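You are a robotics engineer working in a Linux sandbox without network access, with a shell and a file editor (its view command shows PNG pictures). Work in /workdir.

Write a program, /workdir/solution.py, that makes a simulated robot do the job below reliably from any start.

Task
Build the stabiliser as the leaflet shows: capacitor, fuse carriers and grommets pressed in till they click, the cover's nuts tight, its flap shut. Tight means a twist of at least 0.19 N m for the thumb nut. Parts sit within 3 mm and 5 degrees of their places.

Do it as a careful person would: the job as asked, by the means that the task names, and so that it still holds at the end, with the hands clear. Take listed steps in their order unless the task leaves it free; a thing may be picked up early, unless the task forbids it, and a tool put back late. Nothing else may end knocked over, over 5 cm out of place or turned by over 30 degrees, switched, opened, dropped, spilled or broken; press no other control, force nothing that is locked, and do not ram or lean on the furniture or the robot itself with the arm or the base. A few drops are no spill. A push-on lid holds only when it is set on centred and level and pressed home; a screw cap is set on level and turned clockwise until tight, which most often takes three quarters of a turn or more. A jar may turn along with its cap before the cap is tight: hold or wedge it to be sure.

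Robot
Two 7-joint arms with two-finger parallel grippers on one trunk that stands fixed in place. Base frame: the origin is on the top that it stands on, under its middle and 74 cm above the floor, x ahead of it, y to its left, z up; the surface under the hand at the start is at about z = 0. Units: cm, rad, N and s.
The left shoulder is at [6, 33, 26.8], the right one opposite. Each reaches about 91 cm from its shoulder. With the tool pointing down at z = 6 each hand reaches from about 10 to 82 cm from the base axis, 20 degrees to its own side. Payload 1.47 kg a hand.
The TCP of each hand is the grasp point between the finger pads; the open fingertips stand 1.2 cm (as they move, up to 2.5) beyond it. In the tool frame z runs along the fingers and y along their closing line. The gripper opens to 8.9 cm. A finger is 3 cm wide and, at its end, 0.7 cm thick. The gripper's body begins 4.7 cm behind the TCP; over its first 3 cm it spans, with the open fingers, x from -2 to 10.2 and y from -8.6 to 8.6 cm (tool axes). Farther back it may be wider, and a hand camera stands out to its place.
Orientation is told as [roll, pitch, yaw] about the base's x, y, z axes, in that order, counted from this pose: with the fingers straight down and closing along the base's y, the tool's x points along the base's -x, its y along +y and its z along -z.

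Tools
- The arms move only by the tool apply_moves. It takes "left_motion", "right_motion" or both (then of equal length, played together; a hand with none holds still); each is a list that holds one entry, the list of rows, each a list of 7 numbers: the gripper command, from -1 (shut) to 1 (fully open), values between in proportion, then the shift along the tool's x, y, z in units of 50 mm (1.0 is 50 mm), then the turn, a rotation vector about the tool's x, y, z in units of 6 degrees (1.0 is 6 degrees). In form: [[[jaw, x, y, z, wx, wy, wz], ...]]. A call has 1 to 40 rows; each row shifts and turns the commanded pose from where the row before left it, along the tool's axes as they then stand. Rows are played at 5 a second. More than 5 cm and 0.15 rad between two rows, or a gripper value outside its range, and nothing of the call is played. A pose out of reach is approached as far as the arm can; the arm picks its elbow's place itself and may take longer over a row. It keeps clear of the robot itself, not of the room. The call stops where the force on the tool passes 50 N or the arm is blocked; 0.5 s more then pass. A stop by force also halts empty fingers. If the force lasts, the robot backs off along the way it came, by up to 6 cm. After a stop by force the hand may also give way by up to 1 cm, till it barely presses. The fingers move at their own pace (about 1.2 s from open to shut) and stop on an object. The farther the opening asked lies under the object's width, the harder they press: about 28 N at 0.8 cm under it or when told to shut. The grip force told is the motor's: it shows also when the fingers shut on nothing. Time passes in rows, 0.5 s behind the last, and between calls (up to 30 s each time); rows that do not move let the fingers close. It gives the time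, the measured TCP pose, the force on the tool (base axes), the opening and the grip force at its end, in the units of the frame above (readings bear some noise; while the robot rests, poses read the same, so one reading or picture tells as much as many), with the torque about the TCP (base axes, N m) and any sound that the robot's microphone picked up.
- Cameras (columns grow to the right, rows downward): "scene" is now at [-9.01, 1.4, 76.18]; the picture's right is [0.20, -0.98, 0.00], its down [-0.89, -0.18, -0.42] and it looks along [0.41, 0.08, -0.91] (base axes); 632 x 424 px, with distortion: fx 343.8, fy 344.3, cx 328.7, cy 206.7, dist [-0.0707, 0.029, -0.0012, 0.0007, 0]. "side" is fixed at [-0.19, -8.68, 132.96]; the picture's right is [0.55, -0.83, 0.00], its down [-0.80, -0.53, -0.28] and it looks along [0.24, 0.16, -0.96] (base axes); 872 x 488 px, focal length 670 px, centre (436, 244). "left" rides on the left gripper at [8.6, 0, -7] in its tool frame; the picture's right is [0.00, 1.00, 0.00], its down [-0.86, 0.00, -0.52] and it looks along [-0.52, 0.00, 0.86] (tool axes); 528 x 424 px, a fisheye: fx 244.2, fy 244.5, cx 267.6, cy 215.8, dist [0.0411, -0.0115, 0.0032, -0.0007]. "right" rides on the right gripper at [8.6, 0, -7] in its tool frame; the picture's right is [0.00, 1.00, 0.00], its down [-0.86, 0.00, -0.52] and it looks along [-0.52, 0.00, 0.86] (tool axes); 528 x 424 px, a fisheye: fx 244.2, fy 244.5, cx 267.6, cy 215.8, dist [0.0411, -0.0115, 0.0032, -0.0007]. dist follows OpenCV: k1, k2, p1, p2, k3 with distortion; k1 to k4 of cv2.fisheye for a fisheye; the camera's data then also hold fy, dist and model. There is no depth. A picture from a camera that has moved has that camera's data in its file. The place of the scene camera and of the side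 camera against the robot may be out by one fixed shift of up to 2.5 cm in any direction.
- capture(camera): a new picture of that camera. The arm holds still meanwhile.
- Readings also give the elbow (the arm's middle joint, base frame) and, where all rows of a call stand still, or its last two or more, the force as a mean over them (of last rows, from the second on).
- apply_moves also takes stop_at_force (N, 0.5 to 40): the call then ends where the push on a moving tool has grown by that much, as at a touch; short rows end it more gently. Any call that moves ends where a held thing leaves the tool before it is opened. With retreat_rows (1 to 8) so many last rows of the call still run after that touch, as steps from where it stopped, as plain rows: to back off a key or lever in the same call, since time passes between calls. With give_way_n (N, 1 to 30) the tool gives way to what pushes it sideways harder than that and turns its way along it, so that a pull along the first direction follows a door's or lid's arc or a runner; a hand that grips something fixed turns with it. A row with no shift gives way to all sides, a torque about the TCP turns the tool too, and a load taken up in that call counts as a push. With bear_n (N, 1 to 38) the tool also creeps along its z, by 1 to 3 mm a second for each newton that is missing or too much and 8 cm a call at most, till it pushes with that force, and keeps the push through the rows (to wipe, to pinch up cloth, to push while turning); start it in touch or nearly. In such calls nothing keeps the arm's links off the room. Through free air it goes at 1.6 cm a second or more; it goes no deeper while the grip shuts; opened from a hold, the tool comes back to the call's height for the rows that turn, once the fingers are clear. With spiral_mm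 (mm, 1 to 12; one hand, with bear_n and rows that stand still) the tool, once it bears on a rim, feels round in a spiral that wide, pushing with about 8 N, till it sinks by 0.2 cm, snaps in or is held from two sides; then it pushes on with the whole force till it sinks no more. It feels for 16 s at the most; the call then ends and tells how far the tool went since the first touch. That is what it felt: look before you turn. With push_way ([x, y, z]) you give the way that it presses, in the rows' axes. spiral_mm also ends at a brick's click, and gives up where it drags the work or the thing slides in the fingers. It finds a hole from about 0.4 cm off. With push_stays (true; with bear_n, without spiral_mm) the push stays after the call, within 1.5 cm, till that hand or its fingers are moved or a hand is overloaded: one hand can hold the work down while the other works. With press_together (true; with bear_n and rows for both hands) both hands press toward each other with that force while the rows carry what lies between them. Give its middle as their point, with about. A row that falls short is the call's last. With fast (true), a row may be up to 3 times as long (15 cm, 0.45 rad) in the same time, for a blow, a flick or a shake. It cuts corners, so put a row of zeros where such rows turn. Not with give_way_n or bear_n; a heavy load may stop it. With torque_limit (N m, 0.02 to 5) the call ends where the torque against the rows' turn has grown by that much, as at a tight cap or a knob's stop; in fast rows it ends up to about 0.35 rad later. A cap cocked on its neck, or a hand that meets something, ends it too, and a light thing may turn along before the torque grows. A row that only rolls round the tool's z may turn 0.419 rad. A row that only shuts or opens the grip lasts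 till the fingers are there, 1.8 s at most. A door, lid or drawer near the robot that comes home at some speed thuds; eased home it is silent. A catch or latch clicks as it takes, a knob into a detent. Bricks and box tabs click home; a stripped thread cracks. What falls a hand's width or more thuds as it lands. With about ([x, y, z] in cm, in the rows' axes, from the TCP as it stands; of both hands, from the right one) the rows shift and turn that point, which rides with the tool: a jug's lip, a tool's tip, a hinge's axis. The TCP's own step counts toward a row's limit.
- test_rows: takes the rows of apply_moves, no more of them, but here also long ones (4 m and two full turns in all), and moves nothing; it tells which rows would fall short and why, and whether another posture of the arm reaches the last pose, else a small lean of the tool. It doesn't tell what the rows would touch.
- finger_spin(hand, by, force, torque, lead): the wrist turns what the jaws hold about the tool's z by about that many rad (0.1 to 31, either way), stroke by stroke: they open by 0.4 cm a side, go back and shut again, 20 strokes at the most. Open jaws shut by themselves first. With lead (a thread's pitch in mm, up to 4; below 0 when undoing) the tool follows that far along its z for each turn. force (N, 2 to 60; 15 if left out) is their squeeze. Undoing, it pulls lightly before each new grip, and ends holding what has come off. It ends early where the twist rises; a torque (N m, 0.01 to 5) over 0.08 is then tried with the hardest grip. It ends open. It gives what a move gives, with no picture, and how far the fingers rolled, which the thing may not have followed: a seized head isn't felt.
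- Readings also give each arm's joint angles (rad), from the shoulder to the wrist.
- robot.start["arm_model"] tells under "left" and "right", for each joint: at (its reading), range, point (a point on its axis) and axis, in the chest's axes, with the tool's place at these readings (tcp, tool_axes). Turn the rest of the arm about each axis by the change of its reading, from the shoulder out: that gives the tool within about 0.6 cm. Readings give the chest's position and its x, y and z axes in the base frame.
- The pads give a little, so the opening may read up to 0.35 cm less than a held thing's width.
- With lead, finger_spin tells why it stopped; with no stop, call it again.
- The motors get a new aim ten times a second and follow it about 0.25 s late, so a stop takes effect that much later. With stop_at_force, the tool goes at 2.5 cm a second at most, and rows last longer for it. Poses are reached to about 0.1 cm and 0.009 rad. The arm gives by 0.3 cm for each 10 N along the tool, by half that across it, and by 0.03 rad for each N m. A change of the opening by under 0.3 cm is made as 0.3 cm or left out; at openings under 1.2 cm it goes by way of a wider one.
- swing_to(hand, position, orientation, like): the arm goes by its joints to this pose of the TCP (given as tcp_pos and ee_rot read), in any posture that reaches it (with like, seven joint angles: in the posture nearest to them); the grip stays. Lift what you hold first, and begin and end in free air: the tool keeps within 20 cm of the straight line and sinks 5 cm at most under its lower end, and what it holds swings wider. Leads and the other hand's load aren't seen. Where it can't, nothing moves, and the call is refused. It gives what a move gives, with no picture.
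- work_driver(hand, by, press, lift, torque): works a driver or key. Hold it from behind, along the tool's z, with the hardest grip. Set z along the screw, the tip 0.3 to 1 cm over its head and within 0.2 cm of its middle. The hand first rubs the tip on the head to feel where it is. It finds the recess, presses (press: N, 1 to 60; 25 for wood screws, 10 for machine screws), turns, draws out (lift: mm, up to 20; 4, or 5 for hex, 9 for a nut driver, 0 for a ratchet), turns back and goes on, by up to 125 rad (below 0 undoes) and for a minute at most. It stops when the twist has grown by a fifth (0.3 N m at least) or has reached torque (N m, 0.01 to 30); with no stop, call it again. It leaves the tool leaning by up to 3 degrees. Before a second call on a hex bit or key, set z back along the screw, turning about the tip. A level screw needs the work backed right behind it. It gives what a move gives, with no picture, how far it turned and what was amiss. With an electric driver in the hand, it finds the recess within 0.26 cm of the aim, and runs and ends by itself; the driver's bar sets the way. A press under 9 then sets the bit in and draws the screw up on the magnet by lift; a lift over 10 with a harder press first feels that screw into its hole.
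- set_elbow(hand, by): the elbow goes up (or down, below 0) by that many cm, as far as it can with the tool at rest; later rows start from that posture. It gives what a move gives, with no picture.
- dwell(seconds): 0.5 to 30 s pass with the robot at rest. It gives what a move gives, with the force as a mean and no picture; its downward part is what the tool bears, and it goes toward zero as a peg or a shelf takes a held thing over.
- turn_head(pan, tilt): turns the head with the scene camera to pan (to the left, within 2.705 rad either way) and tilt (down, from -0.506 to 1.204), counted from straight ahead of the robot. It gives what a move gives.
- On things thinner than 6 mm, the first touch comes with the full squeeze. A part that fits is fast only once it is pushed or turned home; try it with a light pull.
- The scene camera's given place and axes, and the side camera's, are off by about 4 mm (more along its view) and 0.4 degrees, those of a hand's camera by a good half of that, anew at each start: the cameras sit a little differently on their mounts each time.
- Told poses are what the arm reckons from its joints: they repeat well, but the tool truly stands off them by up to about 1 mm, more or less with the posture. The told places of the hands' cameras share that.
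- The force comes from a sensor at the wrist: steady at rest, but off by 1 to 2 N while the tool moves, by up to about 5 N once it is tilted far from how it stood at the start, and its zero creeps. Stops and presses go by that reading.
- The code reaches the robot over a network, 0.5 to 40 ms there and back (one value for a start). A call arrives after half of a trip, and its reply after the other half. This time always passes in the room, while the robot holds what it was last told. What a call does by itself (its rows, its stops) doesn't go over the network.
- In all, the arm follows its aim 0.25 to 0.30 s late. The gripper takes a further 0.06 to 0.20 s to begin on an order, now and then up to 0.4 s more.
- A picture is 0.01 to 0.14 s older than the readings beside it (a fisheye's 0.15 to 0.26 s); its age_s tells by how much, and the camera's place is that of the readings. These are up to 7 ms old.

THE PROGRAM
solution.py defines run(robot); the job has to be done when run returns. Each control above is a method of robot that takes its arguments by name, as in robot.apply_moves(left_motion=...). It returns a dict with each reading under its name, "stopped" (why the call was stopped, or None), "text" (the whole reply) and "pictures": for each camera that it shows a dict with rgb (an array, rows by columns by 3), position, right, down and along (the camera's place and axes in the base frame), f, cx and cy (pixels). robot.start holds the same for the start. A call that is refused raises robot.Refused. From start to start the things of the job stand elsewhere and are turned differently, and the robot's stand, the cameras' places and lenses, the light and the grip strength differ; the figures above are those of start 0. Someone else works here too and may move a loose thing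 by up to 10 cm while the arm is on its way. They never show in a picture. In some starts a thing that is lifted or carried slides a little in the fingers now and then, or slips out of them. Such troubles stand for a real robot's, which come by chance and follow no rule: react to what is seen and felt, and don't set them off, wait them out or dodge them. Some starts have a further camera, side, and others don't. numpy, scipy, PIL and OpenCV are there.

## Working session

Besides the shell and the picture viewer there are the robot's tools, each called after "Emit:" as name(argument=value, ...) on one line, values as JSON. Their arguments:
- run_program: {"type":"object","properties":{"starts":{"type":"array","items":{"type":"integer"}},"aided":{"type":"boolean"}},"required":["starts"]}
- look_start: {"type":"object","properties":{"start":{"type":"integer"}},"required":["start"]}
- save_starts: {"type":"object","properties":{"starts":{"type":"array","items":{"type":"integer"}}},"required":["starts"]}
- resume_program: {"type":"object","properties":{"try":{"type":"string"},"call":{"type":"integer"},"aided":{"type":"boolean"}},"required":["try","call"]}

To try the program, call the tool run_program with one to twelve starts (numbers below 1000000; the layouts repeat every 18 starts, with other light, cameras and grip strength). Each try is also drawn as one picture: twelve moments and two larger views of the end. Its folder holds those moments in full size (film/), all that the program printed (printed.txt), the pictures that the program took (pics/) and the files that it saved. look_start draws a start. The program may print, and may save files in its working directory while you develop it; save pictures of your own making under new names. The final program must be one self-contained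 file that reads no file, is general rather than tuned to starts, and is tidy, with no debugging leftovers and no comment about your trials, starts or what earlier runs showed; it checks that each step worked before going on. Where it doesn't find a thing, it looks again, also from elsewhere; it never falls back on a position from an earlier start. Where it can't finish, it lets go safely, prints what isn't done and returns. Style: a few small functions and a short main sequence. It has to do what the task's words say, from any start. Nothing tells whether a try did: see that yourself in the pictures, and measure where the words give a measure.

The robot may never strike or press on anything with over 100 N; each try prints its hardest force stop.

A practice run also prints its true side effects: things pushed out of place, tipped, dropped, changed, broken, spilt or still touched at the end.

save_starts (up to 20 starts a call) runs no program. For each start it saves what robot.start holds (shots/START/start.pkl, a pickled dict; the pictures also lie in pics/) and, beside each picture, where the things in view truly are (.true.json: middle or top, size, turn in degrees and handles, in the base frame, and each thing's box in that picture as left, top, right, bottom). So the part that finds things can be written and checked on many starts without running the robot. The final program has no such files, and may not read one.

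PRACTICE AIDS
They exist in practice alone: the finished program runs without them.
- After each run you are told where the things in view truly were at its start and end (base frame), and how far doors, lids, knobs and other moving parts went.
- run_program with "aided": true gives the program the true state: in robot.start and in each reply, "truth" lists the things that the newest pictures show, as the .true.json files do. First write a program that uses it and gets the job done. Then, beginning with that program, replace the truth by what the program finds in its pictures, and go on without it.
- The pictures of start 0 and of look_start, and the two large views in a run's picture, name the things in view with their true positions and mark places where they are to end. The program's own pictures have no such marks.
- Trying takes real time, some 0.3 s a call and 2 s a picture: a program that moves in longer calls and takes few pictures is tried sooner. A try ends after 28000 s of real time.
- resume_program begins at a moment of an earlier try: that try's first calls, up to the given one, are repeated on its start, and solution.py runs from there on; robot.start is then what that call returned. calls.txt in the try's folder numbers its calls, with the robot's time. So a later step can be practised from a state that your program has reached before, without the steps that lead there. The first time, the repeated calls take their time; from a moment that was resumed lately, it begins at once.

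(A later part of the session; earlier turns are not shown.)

Emit:
run_program(starts=[4000,4001,4002,4003,4004,4005,4006,4007], aided=true)

```text
start 4000: the program ran to its end; ended at 2431 s after 1347 calls; force stops 3, the hardest at 73 N; side effects: none; picture: runs/037_start4000/film.png
truly, at the start (base frame, cm): stabiliser case middle [32.3, 5.6, 4.1], turned 3.0 degrees; painted cover middle [45.4, -29.9, 2.1], turned 52.0 degrees; capacitor middle [27.9, 33.4, 2.3], turned -177.0 degrees; fuse carrier middle [42.4, -4.1, 1.0], turned -78.0 degrees; fuse carrier middle [34.3, 31.8, 1.0], turned 0.0 degrees; cable grommet middle [44.7, 34.9, 1.2], turned -104.0 degrees; cable grommet middle [20.9, 27.7, 1.2], turned 51.0 degrees; thumb nut middle [37.4, -13.9, 0.7], turned 108.0 degrees; thumb nut middle [43.8, -15.3, 0.7], turned 62.0 degrees; punch holder middle [45.1, 55.0, 2.8], turned -90.0 degrees; stripper plate middle [35.6, 50.0, 0.5], turned -90.0 degrees; leaflet middle [64.4, 18.9, 13.3], turned -91.0 degrees; die plate middle [26.6, 50.0, 0.7], turned -90.0 degrees; leaflet middle [62.5, 70.0, 13.3], turned -90.0 degrees; fuse flap middle [45.5, -36.3, 4.4], turned to 114.1 degrees (shut 0.0, open 110.0)
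truly, at the end (base frame, cm): stabiliser case middle [32.3, 5.6, 4.1], turned 4.0 degrees; painted cover middle [32.3, 5.6, 8.0], turned -86.0 degrees; capacitor middle [39.0, 7.5, 3.1], turned 155.0 degrees; fuse carrier middle [26.2, 5.2, 4.1], turned 4.0 degrees; fuse carrier middle [30.2, 5.4, 4.1], turned 4.0 degrees; cable grommet middle [38.6, 1.2, 4.5], turned -176.0 degrees; cable grommet middle [34.0, 0.9, 4.5], turned 4.0 degrees; thumb nut middle [37.4, -13.9, 0.7], turned 108.0 degrees; thumb nut middle [43.8, -15.3, 0.7], turned 62.0 degrees
truly, parts that move: fuse flap turns from 0 (shut) to 110 (open) degrees: 114.1 at the start, 114.1 to 114.7 on the way, 114.7 at the end

start 4001: the program ran to its end; ended at 2165 s after 971 calls; force stops 0; side effects: none; picture: runs/037_start4001/film.png
truly, at the start (base frame, cm): stabiliser case middle [6.5, 14.9, 4.1], turned -164.0 degrees; painted cover middle [38.4, -33.3, 2.8], turned -171.0 degrees; capacitor middle [36.4, -13.3, 2.3], turned -68.0 degrees; fuse carrier middle [35.9, -0.8, 1.0], turned -105.0 degrees; fuse carrier middle [24.3, 18.8, 1.0], turned 4.0 degrees; cable grommet middle [33.4, -3.9, 1.2], turned -4.0 degrees; cable grommet middle [44.5, -1.9, 1.2], turned -75.0 degrees; thumb nut middle [21.5, -45.7, 0.7], turned 156.0 degrees; fuse flap middle [41.8, -28.7, 5.9], turned to 105.7 degrees (shut 0.0, open 110.0); leaflet middle [59.7, 6.5, 13.3], turned -94.0 degrees; stripper plate middle [30.6, 35.0, 0.5], turned -90.0 degrees; punch holder middle [40.1, 40.0, 2.8], turned -90.0 degrees; die plate middle [21.6, 35.0, 0.7], turned -90.0 degrees
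truly, at the end (base frame, cm): stabiliser case middle [18.3, 7.1, 4.1], turned 150.0 degrees; painted cover middle [18.4, 7.2, 8.0], turned 60.0 degrees; capacitor middle [11.7, 9.3, 3.1], turned -153.0 degrees; fuse carrier middle [23.6, 4.1, 4.1], turned 150.0 degrees; fuse carrier middle [20.1, 6.0, 4.1], turned -30.0 degrees; cable grommet middle [19.5, 12.0, 4.5], turned -30.0 degrees; cable grommet middle [15.5, 14.3, 4.5], turned 151.0 degrees; thumb nut middle [10.0, 11.9, 7.6], turned 156.0 degrees; thumb nut middle [26.6, 2.3, 7.6], turned 170.0 degrees
truly, parts that move: fuse flap turns from 0 (shut) to 110 (open) degrees: 105.7 at the start, -0 to 111.2 on the way, -0 at the end

start 4002: the program ran to its end; ended at 1889 s after 1012 calls; force stops 0; side effects: none; picture: runs/037_start4002/film.png
truly, at the start (base frame, cm): stabiliser case middle [16.6, -16.2, 4.1], turned 10.0 degrees; painted cover middle [18.0, -49.0, 2.4], turned -114.0 degrees; capacitor middle [37.4, -17.7, 2.3], turned -82.0 degrees; fuse carrier middle [15.3, -2.4, 1.0], turned -120.0 degrees; fuse carrier middle [28.3, 8.7, 1.0], turned 122.0 degrees; cable grommet middle [25.6, 5.7, 1.2], turned 6.0 degrees; cable grommet middle [48.7, -5.8, 1.2], turned 10.0 degrees; thumb nut middle [26.4, -60.3, 0.7], turned 99.0 degrees; thumb nut middle [57.4, -46.1, 0.7], turned -76.0 degrees; leaflet middle [63.4, -15.2, 13.3], turned -96.0 degrees; fuse flap middle [16.3, -42.8, 4.6], turned to 112.8 degrees (shut 0.0, open 110.0); punch holder middle [45.1, 25.0, 2.8], turned -90.0 degrees; stripper plate middle [35.6, 20.0, 0.5], turned -90.0 degrees; die plate middle [26.6, 20.0, 0.7], turned -90.0 degrees
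truly, at the end (base frame, cm): stabiliser case middle [24.7, -16.1, 4.1], turned -59.0 degrees; painted cover middle [24.7, -16.2, 8.0], turned -149.0 degrees; capacitor middle [29.4, -21.2, 3.1], turned 36.0 degrees; fuse carrier middle [21.6, -10.9, 4.1], turned 121.0 degrees; fuse carrier middle [23.7, -14.3, 4.1], turned -59.0 degrees; cable grommet middle [23.6, -23.8, 4.5], turned -59.0 degrees; cable grommet middle [21.3, -19.8, 4.5], turned 121.0 degrees; thumb nut middle [26.4, -60.3, 0.7], turned 99.0 degrees; thumb nut middle [57.4, -46.1, 0.7], turned -76.0 degrees
truly, parts that move: fuse flap turns from 0 (shut) to 110 (open) degrees: 112.8 at the start, 109.4 to 114.1 on the way, 110.5 at the end

start 4003: the program ran to its end; ended at 2079 s after 1057 calls; force stops 0; side effects: none; picture: runs/037_start4003/film.png
truly, at the start (base frame, cm): stabiliser case middle [31.2, 0.5, 4.1], turned -102.0 degrees; painted cover middle [47.3, -33.5, 2.1], turned 92.0 degrees; capacitor middle [16.4, 11.5, 2.3], turned -85.0 degrees; fuse carrier middle [24.7, 29.6, 1.0], turned -75.0 degrees; fuse carrier middle [27.9, 14.5, 1.0], turned -129.0 degrees; cable grommet middle [34.8, 27.1, 1.2], turned -28.0 degrees; cable grommet middle [17.0, 21.6, 1.2], turned -102.0 degrees; thumb nut middle [44.3, -9.8, 0.7], turned 75.0 degrees; thumb nut middle [47.2, -15.2, 0.7], turned 37.0 degrees; punch holder middle [45.1, 50.0, 2.8], turned -90.0 degrees; stripper plate middle [35.6, 45.0, 0.5], turned -90.0 degrees; die plate middle [26.6, 45.0, 0.7], turned -90.0 degrees; leaflet middle [63.2, 7.5, 13.3], turned -86.0 degrees; leaflet middle [62.4, 65.0, 13.3], turned -90.0 degrees; fuse flap middle [51.5, -38.4, 4.4], turned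 to 114.1 degrees (shut 0.0, open 110.0)
truly, at the end (base frame, cm): stabiliser case middle [31.6, 0.5, 4.1], turned -100.0 degrees; painted cover middle [31.5, 0.4, 8.0], turned 170.0 degrees; capacitor middle [31.7, -6.4, 3.1], turned -64.0 degrees; fuse carrier middle [31.9, 2.6, 4.1], turned 80.0 degrees; fuse carrier middle [32.7, 6.5, 4.1], turned -100.0 degrees; cable grommet middle [26.5, 0.0, 4.5], turned 80.0 degrees; cable grommet middle [25.7, -4.6, 4.5], turned -100.0 degrees; thumb nut middle [44.3, -9.8, 0.7], turned 75.0 degrees; thumb nut middle [47.2, -15.2, 0.7], turned 37.0 degrees
truly, parts that move: fuse flap turns from 0 (shut) to 110 (open) degrees: 114.1 at the start, 111.5 to 115 on the way, 112.6 at the end

start 4004: the program ran to its end; ended at 1414 s after 587 calls; force stops 0; side effects: none; picture: runs/037_start4004/film.png
truly, at the start (base frame, cm): stabiliser case middle [24.3, 1.1, 4.1], turned -10.0 degrees; painted cover middle [54.9, -40.2, 2.1], turned 47.0 degrees; capacitor middle [13.5, -11.7, 2.3], turned -85.0 degrees; fuse carrier middle [36.3, 14.0, 1.0], turned 9.0 degrees; fuse carrier middle [34.7, -13.2, 1.0], turned 13.0 degrees; cable grommet middle [29.0, 14.9, 1.2], turned 129.0 degrees; cable grommet middle [43.0, 30.3, 1.2], turned -134.0 degrees; thumb nut middle [43.4, -15.1, 0.7], turned 150.0 degrees; thumb nut middle [58.0, -33.2, 0.7], turned -171.0 degrees; leaflet middle [60.5, 10.9, 13.3], turned -92.0 degrees; fuse flap middle [54.4, -46.6, 4.4], turned to 114.1 degrees (shut 0.0, open 110.0); stripper plate middle [35.6, 40.0, 0.5], turned -90.0 degrees; punch holder middle [45.1, 45.0, 2.8], turned -90.0 degrees; die plate middle [26.6, 40.0, 0.7], turned -90.0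 degrees
truly, at the end (base frame, cm): stabiliser case middle [31.4, 0.5, 4.1], turned -14.0 degrees; painted cover middle [31.4, 0.5, 8.0], turned -104.0 degrees; capacitor middle [38.3, 0.2, 3.1], turned -60.0 degrees; fuse carrier middle [29.4, 1.1, 4.1], turned 166.0 degrees; fuse carrier middle [25.5, 2.1, 4.1], turned 166.0 degrees; cable grommet middle [31.6, -4.5, 4.5], turned 166.0 degrees; cable grommet middle [36.0, -5.7, 4.5], turned 166.0 degrees; thumb nut middle [22.1, 2.9, 7.6], turned -161.0 degrees; thumb nut middle [40.7, -1.8, 7.6], turned -149.0 degrees
truly, parts that move: fuse flap turns from 0 (shut) to 110 (open) degrees: 114.1 at the start, -0 to 115 on the way, -0 at the end

start 4005: the program ran to its end; ended at 2151 s after 967 calls; force stops 0; side effects: none; picture: runs/037_start4005/film.png
truly, at the start (base frame, cm): stabiliser case middle [24.0, -0.1, 4.1], turned -118.0 degrees; painted cover middle [46.9, -41.6, 2.1], turned -85.0 degrees; capacitor middle [21.1, 17.0, 2.3], turned -44.0 degrees; fuse carrier middle [34.8, 8.4, 1.8], turned 18.0 degrees; fuse carrier middle [36.8, 3.3, 1.0], turned -170.0 degrees; cable grommet middle [25.1, 23.9, 1.2], turned 86.0 degrees; cable grommet middle [46.7, -1.3, 1.2], turned 34.0 degrees; thumb nut middle [44.5, -40.2, 0.7], turned 142.0 degrees; thumb nut middle [39.5, -12.5, 0.7], turned -146.0 degrees; fuse flap middle [42.5, -36.9, 4.4], turned to 115.0 degrees (shut 0.0, open 110.0); punch holder middle [45.1, 45.0, 2.8], turned -90.0 degrees; leaflet middle [67.1, 4.8, 13.3], turned -93.0 degrees; stripper plate middle [35.6, 40.0, 0.5], turned -90.0 degrees; die plate middle [26.6, 40.0, 0.7], turned -90.0 degrees; leaflet middle [62.5, 60.0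, 13.3], turned -90.0 degrees
truly, at the end (base frame, cm): stabiliser case middle [24.0, 0.1, 4.1], turned -119.0 degrees; painted cover middle [24.0, 0.1, 8.0], turned 151.0 degrees; capacitor middle [21.9, -6.6, 3.1], turned -60.0 degrees; fuse carrier middle [26.9, 5.4, 4.2], turned -119.0 degrees; fuse carrier middle [25.0, 1.9, 4.1], turned -119.0 degrees; cable grommet middle [16.8, -2.8, 4.5], turned 61.0 degrees; cable grommet middle [19.0, 1.2, 4.5], turned 61.0 degrees; thumb nut middle [28.6, 8.5, 7.6], turned 98.0 degrees; thumb nut middle [19.3, -8.3, 7.6], turned 157.0 degrees
truly, parts that move: fuse flap turns from 0 (shut) to 110 (open) degrees: 115 at the start, -0 to 115 on the way, -0 at the end

start 4006: the program ran to its end; ended at 3455 s after 1657 calls; force stops 4, the hardest at 53 N; side effects: none; picture: runs/037_start4006/film.png
truly, at the start (base frame, cm): stabiliser case middle [22.4, -5.9, 4.1], turned 42.0 degrees; painted cover middle [25.6, -40.5, 3.1], turned -123.0 degrees; capacitor middle [24.0, 15.6, 2.3], turned -36.0 degrees; fuse carrier middle [47.8, -14.6, 1.0], turned 102.0 degrees; fuse carrier middle [44.2, -18.7, 1.0], turned -138.0 degrees; cable grommet middle [43.2, -11.9, 1.2], turned -1.0 degrees; cable grommet middle [37.6, 21.4, 1.2], turned 109.0 degrees; thumb nut middle [43.9, -28.0, 0.7], turned 108.0 degrees; thumb nut middle [38.0, -10.2, 0.7], turned 167.0 degrees; fuse flap middle [25.0, -33.9, 4.7], turned to 115.0 degrees (shut 0.0, open 110.0); stripper plate middle [35.6, 30.0, 0.5], turned -90.0 degrees; punch holder middle [45.1, 35.0, 2.8], turned -90.0 degrees; die plate middle [26.6, 30.0, 0.7], turned -90.0 degrees; leaflet middle [64.1, -11.7, 13.3], turned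 -88.0 degrees
truly, at the end (base frame, cm): stabiliser case middle [26.2, -6.0, 4.1], turned 88.0 degrees; painted cover middle [26.1, -5.9, 8.0], turned -2.0 degrees; capacitor middle [25.1, 0.9, 3.1], turned 116.0 degrees; fuse carrier middle [26.1, -8.1, 4.1], turned 88.0 degrees; fuse carrier middle [26.0, -12.1, 4.1], turned -92.0 degrees; cable grommet middle [31.1, -4.8, 4.5], turned -93.0 degrees; cable grommet middle [31.3, -0.2, 4.5], turned 88.0 degrees; thumb nut middle [26.6, 3.6, 7.6], turned 137.0 degrees; thumb nut middle [25.8, -15.6, 7.6], turned -144.0 degrees
truly, parts that move: fuse flap turns from 0 (shut) to 110 (open) degrees: 115 at the start, -0 to 115 on the way, -0 at the end

start 4007: the program ran to its end; ended at 2008 s after 1088 calls; force stops 0; side effects: none; picture: runs/037_start4007/film.png
truly, at the start (base frame, cm): stabiliser case middle [31.9, 8.6, 4.1], turned 81.0 degrees; painted cover middle [35.9, -38.8, 3.1], turned 47.0 degrees; capacitor middle [19.8, 14.5, 2.3], turned 110.0 degrees; fuse carrier middle [21.1, -8.0, 1.0], turned -175.0 degrees; fuse carrier middle [30.7, -8.5, 1.0], turned -2.0 degrees; cable grommet middle [16.1, 4.3, 1.2], turned 103.0 degrees; cable grommet middle [17.9, -0.1, 1.2], turned 138.0 degrees; thumb nut middle [44.0, -10.8, 0.7], turned 22.0 degrees; thumb nut middle [43.2, -19.7, 0.7], turned -7.0 degrees; leaflet middle [59.2, 3.8, 13.3], turned -88.0 degrees; fuse flap middle [35.3, -45.4, 4.8], turned to 115.0 degrees (shut 0.0, open 110.0); stripper plate middle [35.6, 40.0, 0.5], turned -90.0 degrees; die plate middle [26.6, 40.0, 0.7], turned -90.0 degrees; punch holder middle [45.1, 45.0, 2.8], turned -90.0 degrees
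truly, at the end (base frame, cm): stabiliser case middle [31.8, 8.8, 4.1], turned 104.0 degrees; painted cover middle [31.8, 8.7, 8.0], turned 13.0 degrees; capacitor middle [28.9, 15.0, 3.1], turned 118.0 degrees; fuse carrier middle [32.4, 6.7, 4.1], turned -76.0 degrees; fuse carrier middle [33.3, 2.8, 4.1], turned 104.0 degrees; cable grommet middle [36.3, 11.3, 4.5], turned 103.0 degrees; cable grommet middle [35.2, 15.7, 4.5], turned 104.0 degrees; thumb nut middle [44.0, -10.8, 0.7], turned 22.0 degrees; thumb nut middle [43.2, -19.7, 0.7], turned -7.0 degrees
truly, parts that move: fuse flap turns from 0 (shut) to 110 (open) degrees: 115 at the start, 115 to 115 on the way, 115 at the end
```

```bash
cd /workdir; tools/lg 037 1500
```

```text
#### 037_start4000
press_in capacitor call 4;DROP u=pressed0.3;o 1.32 b0.14 +
sits True;push
inspect  call 128
press_in fuse carrier call 134;o 0.51 +
press_in fuse carrier call 180;DROP u=pressed0.3;o 1.03 b1.00 s0.59 +
sits True;push
inspect  call 274
press_in grommet call 280;o 1.68 +
press_in grommet call 307;!the fingers missed the grommet<grasp;sits False;incase none;DROP u=drop0.5
sits True;push
inspect  call 439
put_on cover call 445;DROP u=pressed0.5;o -0.01 +
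REF it found no way there; no x8;!nw x2;REF it found no way there; no x8;!nw x2;LEANT 537  on something, up to 48 N', 'stopped (right hand): the force;#538 swing r t=1001.3 p=[-5.54, -38.37, 31.4] F=[0.6, 0.1, 0.3] w=2.27 dq=0.08 q=[-2.08 -0.92 -0.57  2.41 -0.04  2.01 -2.36]   ['the right wrist leant on something, up to 16 N'];!NoWay the arm met something<travel;!nw;REF it found no way there; no x7;!nw x4;!no cover is to be seen<find;REF it found no way there; no x8;!nw;REF it found no way there; no x8;!nw x6;!no cover is to be seen<find;REF it found no way there; no x8;!nw;REF it found no way there; no x8;!nw x4;REF it found no way there; no x8;!nw x4;!NoWay the arm met something<travel;!nw x4;!no cover is to be seen<find;MOVE;!the fingers met something<place_case;!nw;REF it found no way there; no x8;!nw x2;REF it found no way there; no x8;!nw x8;REF it found no way there; no x7;!nw x12;LEANT 874  on something, up to 22 N', 'stopped (right hand): the force;!NoWay the arm met something<travel;!nw x2;!no cover is to be seen<find;REF it found no way there; no x8;!nw;REF it found no way there; no x8;!nw x11;!NoWay no arm can get there<first_of;!nw;REF it found no way there; no x7;!nw x4;REF it found no way there; no x8;!nw;!no cover is to be seen<find;!nw x2;REF it found no way there; no x8;!nw x4;REF it found no way there; no x8;!nw x2;!no cover is to be seen<find;!nw;REF it found no way there; no x8;!nw x8;!no cover is to be seen<find;!nw;REF it found no way there; no x8;!nw x

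#### 037_start4001
press_in capacitor call 4;!nw x2;MOVE;DROP u=drop0.4
sits True;push
inspect  call 175
press_in fuse carrier call 181;!the fingers missed the fuse carrier<grasp;sits False;incase none;DROP u=drop0.1
sits False;!the fingers met something<grasp;sits False;incase [-3.72  0.01  4.2 ];!NoWay no arm can get there<first_of;snatch 4.9;o 0.46 +;push
inspect  call 461
press_in fuse carrier call 467;o 1.19 b1.17 s0.59 +
press_in grommet call 494;DROP u=drop0.8
sits True;push
inspect  call 563
press_in grommet call 569;o 1.63 +
put_on cover call 598;o 1.44 b0.04 +
screw_on thumb nut call 624;DROP u=drop0.6
sits True;caught False;!the nut does not catch the thread<start_nut;sits False;o 1.20 b0.64 +
screw_on thumb nut call 816;DROP u=drop0.7
sits True;caught False;!the nut does not catch the thread<start_nut;sits False;o 1.14 b0.57 +
shut_flap  call 959;== END call 971 mem 429;

#### 037_start4002
press_in capacitor call 4;MOVE;DROP u=drop0.2
sits True;push
inspect  call 180
press_in fuse carrier call 186;REF it found no way there; no;DROP u=pressed0.1;o 0.62 +
sits True;push
inspect  call 279
press_in fuse carrier call 285;DROP u=drop0.8
sits False;incase [-6.82  0.07  4.97];!NoWay no arm can get there<first_of;snatch 4.9;REF it found no way there; no;o 0.63 +
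inspect  call 396
press_in grommet call 402;o 1.61 +
press_in grommet call 433;o 1.53 +
put_on cover call 459;DROP u=pressed0.5;o 0.04 +
!nw x2;!no cover is to be seen<find;!nw;!no cover is to be seen<find x2;!nw;!no cover is to be seen<find;!nw x4;!no cover is to be seen<find;!nw x2;!no cover is to be seen<find;!nw;!no cover is to be seen<find x3;MOVE;!the fingers met something<place_case;Stopped: the fingers met something. Not done: cover, thumb nut 1, thumb nut 2, flap.;== END call 1012 mem 418;

#### 037_start4003
press_in capacitor call 4;incase none;!no capacitor is to be seen<find;sits False;incase none;DROP u=pressed0.2;o 0.23 +
sits True;push
inspect  call 200
press_in fuse carrier call 206;o 0.65 +
press_in fuse carrier call 236;o 0.65 +
press_in grommet call 284;o 1.47 +
press_in grommet call 310;o 1.69 +
put_on cover call 336;DROP u=drop0.9
REF it found no way there; no x8;!nw x8;REF it found no way there; no x8;!nw x11;LEANT 459  on something, up to 35 N', 'stopped (right hand): the arm w;!NoWay the arm met something<travel;!nw;!no cover is to be seen<find;!nw x7;REF it found no way there; no x8;!nw x3;REF it found no way there; no x8;!nw x3;!no cover is to be seen<find;!nw;REF it found no way there; no x8;!nw x3;!no cover is to be seen<find;MOVE;!the fingers met something<place_case;!nw x6;REF it found no way there; no x7;!nw;LEANT 742  on something, up to 41 N', 'stopped (right hand): the arm w;!NoWay the arm met something<travel;!nw x5;!no cover is to be seen<find;MOVE;!the fingers met something<place_case;!nw x8;REF it found no way there; no x8;!nw x7;REF it found no way there; no x8;!nw x2;!no cover is to be seen<find;MOVE;!the fingers met something<place_case;!nw;REF it found no way there; no x8;!nw x5;REF it found no way there; no x8;!nw x3;LEANT 1017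  on something, up to 49 N', 'stopped (right hand): the arm w;!NoWay the arm met something<travel;!nw x18;!no cover is to be seen<find;!nw x13;!NoWay no arm can get there<first_of;!nw x8;!NoWay no arm can get there<first_of;!nw x8;!NoWay no arm can get there<first_of;!nw x8;!NoWay no arm can get there<first_of;!nw;LEANT 1051  on something, up to 59 N', 'stopped (right hand): the arm w;#1052 swing r t=2041.0 p=[-5.86, -38.33, 18.53] F=[-2.4, -0.4, 0.3] w=1.63 dq=0.06 q=[-1.92 -0.81 -0.67  2.71 -0.28  1.72 -2.76]   ['the right wrist leant on something, up to 2

#### 037_start4004
press_in capacitor call 4;MOVE;o 1.31 b0.13 +
press_in fuse carrier call 134;o 0.97 b0.58 +
press_in fuse carrier call 180;REF it found no way there; no;o 0.69 +
press_in grommet call 227;DROP u=pressed0.5;o 2.67 x0.10 +
sits True;push
inspect  call 300
press_in grommet call 306;o 1.50 +
put_on cover call 336;o -0.02 +
screw_on thumb nut call 361;DROP u=drop1.0
sits True;caught False;!the nut does not catch the thread<start_nut;sits False;o 1.04 b0.58 +
screw_on thumb nut call 535;DROP u=sag0.8;o 0.94 b0.94 s0.70 -;caught False;o 1.07 b0.60 +
shut_flap  call 576;== END call 587 mem 425;

#### 037_start4005
press_in capacitor call 4;o 1.46 b1.45 s0.19 +
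press_in fuse carrier call 84;!the fingers met something<grasp;sits False;incase none;DROP u=drop0.8
sits False;o 3.44 b3.42 s0.40 -;o 3.47 b3.42 s0.38 -;o 3.51 b3.48 s3.50 s3.51 -;!the fuse carrier does not go in<offer;sits False;incase [-1.26  0.06  4.97];!NoWay no arm can get there<first_of;snatch 4.5;o 0.62 +;push
inspect  call 431
press_in fuse carrier call 437;o 0.60 +
press_in grommet call 464;DROP u=drop0.2
sits True;push
inspect  call 533
press_in grommet call 539;o 1.45 +
put_on cover call 565;o -0.04 +
screw_on thumb nut call 588;DROP u=up0.6;o 0.65 +;caught False;!the nut does not catch the thread<start_nut;sits False;incase none;o 1.09 b0.58 +
screw_on thumb nut call 737;DROP u=drop0.3
sits True;caught False;!the nut does not catch the thread<start_nut;sits False;!the fingers missed the thumb nut<grasp;sits False;incase none;o 0.53 +
shut_flap  call 955;== END call 967 mem 341;

#### 037_start4006
press_in capacitor call 4;MOVE;DROP u=drop0.5
sits False;incase [6.24 1.33 5.03];!NoWay no arm can get there<first_of;snatch 4.2;o 0.27 +
inspect  call 211
press_in fuse carrier call 217;!the part slipped<take;sits False;incase none;!the part slipped<take;sits False;DROP u=drop0.9
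sits False;incase [-1.37 -0.01  4.95];!NoWay no arm can get there<first_of;snatch 4.2;!the fingers met something<grasp;sits False;!NoWay no arm can get there<first_of;snatch 3.4;!NoWay no arm can get there<first_of;snatch 2.6;!NoWay no arm can get there<first_of;snatch 2.6;!NoWay no arm can get there<first_of;snatch 2.6;!NoWay no arm can get there<first_of;snatch 2.5;!NoWay no arm can get there<first_of;snatch 2.5;!NoWay no arm can get there<first_of;snatch 2.7;!no grip suits the fuse carrier<fetch;sits False;incase [-1.23 -0.06  4.8 ];!NoWay no arm can get there<first_of;snatch 4.9;!the fingers missed the fuse carrier<grasp;sits False;o 2.29 b1.75 s-0.70 +;push x2;!the fuse carrier does not snap in<press_in;sits False;incase [-2.61 -0.17  4.57];!NoWay no arm can get there<first_of;snatch 4.5;o 0.54 +
inspect  call 944
press_in fuse carrier call 950;!the fuse carrier sits askew in the fingers<check_hold;sits False;incase none;DROP u=drop0.1
sits False;incase [-8.11 -0.06  4.2 ];!NoWay no arm can get there<first_of;snatch 5.3;o 1.11 b1.10 s0.53 +
inspect  call 1155
press_in grommet call 1161;o 1.42 +
press_in grommet call 1188;DROP u=drop0.3
sits True;push
inspect  call 1258
put_on cover call 1264;o 1.00 b-0.09 +
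screw_on thumb nut call 1295;!the part slipped<take;sits False;incase none;DROP u=drop0.6
sits True;caught False;!the nut does not catch the thread<start_nut;sits False;incase none;o 1.09 b0.60 +
screw_on thumb nut call 1528;DROP u=up0.9;o 1.01 b0.54 +;caught False;!the nut does not catch the thread<start_nut;sits False;incase none;o 1.09 b0.58 +
shut_flap  call 1646;== END call 1657 mem 424;

#### 037_start4007
press_in capacitor call 4;MOVE;DROP u=drop0.9
sits True;push
inspect  call 176
press_in fuse carrier call 182;DROP u=pressed0.2;o 0.70 +
sits True;push
inspect  call 254
press_in fuse carrier call 260;DROP u=drop0.4
sits True;push
inspect  call 329
press_in grommet call 335;o 1.54 +
press_in grommet call 362;DROP u=drop0.2
sits True;push
inspect  call 432
put_on cover call 438;DROP u=drop0.5
!nw x2;!no cover is to be seen<find;MOVE;!the fingers met something<place_case;!nw x2;REF it found no way there; no x8;!nw x6;!no cover is to be seen<find x2;!nw x3;!no cover is to be seen<find;!nw x9;!no cover is to be seen<find;!nw;!no cover is to be seen<find;!nw x5;REF it found no way there; no x5;!no cover is to be seen<find;!nw x3;REF it found no way there; no x8;!nw x3;!no cover is to be seen<find;!nw;REF it found no way there; no x7;!nw;!no cover is to be seen<find;Stopped: no cover is to be seen. Not done: cover, thumb nut 1, thumb nut 2, flap.;== END call 1088 mem 434;
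```

```bash
cd /workdir; wc -l src/*; cat src/i_job.py
```

```text
  187 src/a_shapes.py
   94 src/b_parts.py
  111 src/c_pictures.py
  157 src/d_fitting.py
  126 src/e_room.py
  240 src/f_arm.py
  188 src/g_look.py
  263 src/h_handle.py
  248 src/i_job.py
 1614 total
# ---------------------------------------------------------------------------- the job

def awkwardness(arms, poses):
    """How hard it is, with the case in these poses, to lean over its end with a fuse carrier and to stand upright on its other seats."""
    jobs = [*(shift(x, 0, 2.3) @ turn("z", 180) @ carrier.holds[5][1][None] for x in FUSES),
            *(shift(x, -4.9, 6.3) @ around(2) @ DOWN for x in NOTCHES), *(shift(x, 0, 9.7) @ around(4) @ DOWN for x in STUDS)]
    return np.max([np.min([access(arm, chain(poses, tools), 4.5)[0].reshape(len(poses), -1).min(1) for arm in arms], 0) for tools in jobs], 0)


def handier_places(arms, pose):
    """Ways along which the case can slide to a handier place, each with its cost. None if it stands well enough.

    After several setbacks it does not stand well if something lies close beside it."""
    room, balls = arms[0].room, Solid(box("any", span(0, 11), span(0, 5.3), (0.5, 2.5))).balls()

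    def crowding(poses):
        return np.maximum(5 - room.tree.query(place(poses, balls[:, :3]))[0].min(-1), 0)

    if awkwardness(arms, pose[None])[0] < 4 and (room.setbacks < 4 or crowding(pose) < 2):
        return []
    steps = np.array([(x, y, 0, 0, 0, angle) for x in range(-8, 25, 4) for y in range(-16, 17, 4) for angle in np.arange(-1.6, 1.7, 0.4)])
    ways = about(pose, [0, 0, 0], steps[:, None] * np.linspace(0, 1, 9)[:, None])
    gaps = room.gap(place(ways, balls[:, :3]), balls[:, 3])
    effort = 0.08 * norm(steps * [1, 1, 0, 0, 0, 10], axis=1) + crowding(ways[:, -1])
    effort[(gaps < min(0.45, gaps[0, 0] - 0.2)).any(1) | (abs(steps).max(1) < 0.1)] = np.inf
    nearest = [k for k in np.argsort(effort)[:250] if np.isfinite(effort[k])]
    costs = effort[nearest] + awkwardness(arms, ways[nearest, -1])
    return [(costs[k], ways[nearest[k]]) for k in np.argsort(costs)[:6] if np.isfinite(costs[k])]


def place_case(arms):
    """Slides the case, by its wall or by the cover's handle, to a handier place if there is need for one."""
    room, unit, plans = arms[0].room, arms[0].room.unit, []
    room.unit = None
    ways, room.unit = handier_places(arms, unit.pose), unit
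    holds, opening = np.array([grip for _, grip in unit.kind.holds]), unit.kind.holds[0][0] + 1.4
    for arm, (cost, way) in itertools.product(arms, ways):
        joints, more = arm.postures(shift(z=RISE) @ way[0] @ holds, *(way[::2, None] @ holds))
        more += access(arm, way[0] @ holds, opening)[0]
        plans += [(cost + more[k], arm, shift(z=RISE) @ way[0] @ grip, joints[k], way @ grip) for k, grip in enumerate(holds)]
    if plans:
        _, arm, _, _, tools = first_of(plans)
        arm.grip(opening)
        if not arm.line(tools[0], pace=0.6, stop_at_force=8):
            raise Trouble("the fingers met something")
        arm.grip(0)
        for tool in tools[1:]:
            if not arm.line(shift(z=0.2) @ tool, pace=0.5, pause=0, stop_at_force=25):
                break
        unit.pose = tool @ inv(tools[0]) @ unit.pose
        release(arm)
        survey(arms)


def press_down(arm, height, force):
    """Presses straight down towards a height, each time harder, until something snaps or the force is reached."""
    for limit in np.linspace(12, force, 6):
        if "snap" not in arm.room.heard:
            arm.line(shift(z=height - 0.5 - 0.04 * limit - arm.pose[2, 3]) @ arm.pose, pace=0.1, pause=3, stop_at_force=limit)


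def push_home(arms, top):
    """Presses on a part with the fingertips, which leave room for a wall between them."""
    unit, tools, plans = arms[0].room.unit, top @ shift(z=fingertip(0.7)) @ around(2) @ DOWN, []
    for arm in arms:
        joints, cost = arm.postures(shift(z=RISE + 2) @ unit.pose @ tools, unit.pose @ tools)
        plans += zip(cost, [arm] * 2, shift(z=RISE + 2) @ unit.pose @ tools, joints, tools)
    _, arm, _, _, tool = first_of(plans)
    arm.grip(0.7)
    locate(unit, [arm.picture()])
    arm.line(shift(z=2.5) @ unit.pose @ tool, pace=0.5, stop_at_force=6)
    press_down(arm, tool[2, 3], 36)
    arm.line(shift(z=RISE + 2) @ arm.pose)


def sits(arms, kind, seat):
    """Whether, after a setback, a part stands in the seat, as it may if it slipped from the fingers right over it.

    After several setbacks the answer is now and then no in any case, so that a jammed part gets taken out."""
    room = arms[0].room
    if not room.setbacks or room.whim() > 0.7:
        return False
    views = [view.expect(room.unit) for view in look_inside(arms)]
    parts = [Thing(kind, room.unit.pose @ seat @ shift(z=z)) for z in np.linspace(0, kind.entry[0], 5)]
    quality, part = max(((shows(views, part), part) for part in parts), key=lambda fit: fit[0])
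    return quality > 0.15 and quality + refine(kind, part.pose, views, SAG)[1] > 0.92


def press_in(arms, kind, seat):
    """Presses a part in until it snaps: in the grip first, and from above if the grip is too weak for it."""
    room = arms[0].room
    if not sits(arms, kind, seat):
        arm = fetch(arms, kind, seat)
        room.heard = ""
        press_down(arm, offer(arm, seat), 27)
        release(arm)
    for _ in range(2):
        if "snap" not in room.heard:
            push_home(arms, seat @ shift(z=kind.solid.corners[-1, 2]))
    if "snap" not in room.heard:
        raise Trouble(f"the {kind.name} does not snap in")


def inspect(arms):
    """Looks into the case, and keeps as seated only the parts that are still to be seen in their seats."""
    room, views = arms[0].room, look_inside(arms)
    seated, room.seated, room.unit = room.seated, {}, Thing(case, room.unit.pose)
    views = [view.expect(room.unit) for view in views]
    for name, (kind, seat) in seated.items():
        if shows(views, Thing(kind, room.unit.pose @ seat)) > -0.1:
            room.join(name, kind, seat)


def put_on(arms, kind, seat):
    arm = fetch(arms, kind, seat)
    offer(arm, seat)
    arm.line(shift(z=-0.6) @ arm.pose, pace=0.1, stop_at_force=4)
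    release(arm)


def start_nut(arms, seat):
    """Gets a nut on to the thread of its stud, and a hand on it. Returns that arm.

    If the nut stands there already, or if the hand sinks too far with it, it is gripped anew and tried with a light pull."""
    if not sits(arms, nut, seat):
        arm = fetch(arms, nut, seat)
        height = offer(arm, seat)
        arm.line(shift(z=-0.8) @ arm.pose, pace=0.07, stop_at_force=3)
        if arm.pose[2, 3] > height:
            return arm
        release(arm)
    unit, seat = arms[0].room.unit, seat @ shift(z=THREAD / 2)
    arm, width, grip, _ = approach(Thing(nut, unit.pose @ seat), [(0, arm, nut.holds[0], None) for arm in arms], nut.turns)
    locate(unit, [arm.picture()])
    grasp(arm, Thing(nut, unit.pose @ seat), width, grip)
    if not caught(arm):
        raise Trouble("the nut does not catch the thread")
    return arm


def screw_on(arms, kind, seat):
    """Sets a nut on its stud and spins it down the thread until the wrist feels more twist than the job asks for.

    The fingers creep along the nut as they grip it anew, so they are brought level with it between spins."""
    arm = start_nut(arms, seat)
    arm.held, home, thread = None, (seat @ kind.holds[0][1])[2, 3], THREAD
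    for torque in (0.24, 0.24, 0.24, 0.24, 0.22, 0.21):
        arm.take(arm.robot.finger_spin(hand=arm.side, by=31, force=15, torque=torque, lead=10 * PITCH))
        thread -= PITCH * arm.reply["fingers rolled"] / (2 * np.pi)
        if arm.width < 2.4:
            raise Trouble("the nut fell off")
        if "rose to the torque" in (arm.reply["stopped"] or "") and thread < THREAD / 3:
            return release(arm)
        arm.line(shift(z=home + max(thread, 0) - arm.pose[2, 3]) @ arm.pose, arm.width, pace=0.1, stop_at_force=4)
    release(arm)
    raise Stuck("the nut does not come tight")


def shut_flap(arms):
    """Tips the flap over with the closed fingers and presses it down until it clicks."""
    unit, plans = arms[0].room.unit, []
    arc = [(3.27 - 4.8 * np.cos(angle), 6.9 + 4.8 * np.sin(angle)) for angle in np.radians([75, 55, 35, 15, 0])]
    track = shift(-6.3, *np.transpose([(8.5, 16.5), (8.5, 11.5), *arc, (-1.5, 6.35)]))
    for arm, roll, lean in itertools.product(arms, (90, -90), (0, 15, 30)):
        path = unit.pose @ track @ turn("x", lean) @ shift(0, 1.5, fingertip(0)) @ turn("z", roll) @ DOWN
        joints, cost = arm.postures(*path[[0, 1, -1], None])
        plans.append((cost[0] + lean / 20, arm, path[0], joints[0], path))
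    _, arm, _, _, path = first_of(plans)
    arm.grip(0)
    arm.room.heard = ""
    for pose in path[1:]:
        if not arm.line(pose, pace=0.4, pause=0, stop_at_force=10):
            break
    arm.line(shift(z=RISE + 2) @ arm.pose)
    if "click" not in arm.room.heard:
        raise Trouble("the flap did not click")


PARTS = {"capacitor": (press_in, capacitor, shift(6.8, 1.4, 0.8)),
         **{f"fuse carrier {k + 1}": (press_in, carrier, shift(x, 0, 2.3)) for k, x in enumerate(FUSES)},
         **{f"grommet {k + 1}": (press_in, grommet, shift(x, -4.9, 3.3)) for k, x in enumerate(NOTCHES)},
         "cover": (put_on, cover, shift(z=5.95)),
         **{f"thumb nut {k + 1}": (screw_on, nut, shift(x, 0, 6.9)) for k, x in enumerate(STUDS)}}


def put_away(arm):
    """Lays the held part on a free patch if it is small, or else where it came from, or else on whatever is below."""
    part = arm.source
    patches = [] if part.kind is cover else [chain(free_patches(arm.room, part.kind), around(8), lowered(part))]
    for poses in [*patches, part.pose]:
        with contextlib.suppress(NoWay):
            return set_down(arm, poses)
    arm.line(shift(z=-arm.pose[2, 3]) @ arm.pose, pace=0.4, stop_at_force=4)
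    release(arm)


def stand_back(arms):
    """Lifts the hands clear, and sets down whatever they hold."""
    for arm in arms:
        if arm.pose[2, 3] < 16:
            arm.line(shift(z=16 - arm.pose[2, 3]) @ arm.pose, pace=1.2)
        if arm.held:
            put_away(arm)


def get_ready(arms):
    """Maps the table, checks the cameras and puts the case where all its seats can be reached."""
    room = arms[0].room
    stand_back(arms)
    survey(arms)
    for arm in arms:
        if not arm.calibrated:
            calibrate(arm)
    if room.setbacks % 2 == 0 and (room.setbacks or not room.seated):
        place_case(arms)


def attempt(arms, step, *arguments):
    """Does a step. After any trouble it maps the table anew and starts the step over."""
    room = arms[0].room
    for room.setbacks in range(11):
        try:
            if room.setbacks or not room.views:
                get_ready(arms)
            return step(arms, *arguments)
        except (Trouble, arms[0].robot.Refused) as trouble:
            reason = str(trouble)
    raise Stuck(reason)


def run(robot):
    arms = wake(robot)
    room = arms[0].room
    try:
        while undone := [name for name in PARTS if name not in room.seated]:
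            step, kind, seat = PARTS[undone[0]]
            attempt(arms, step, kind, seat)
            room.join(undone[0], kind, seat)
            if room.setbacks and step is press_in:
                attempt(arms, inspect)
        attempt(arms, shut_flap)
    except Stuck as reason:
        print(f"Stopped: {reason}. Not done:", *(f"{name}," for name in PARTS if name not in room.seated), "flap.")
    for arm in arms:
        with contextlib.suppress(Trouble, robot.Refused):
            stand_back([arm])
    for arm in arms:
        arm.park()
```

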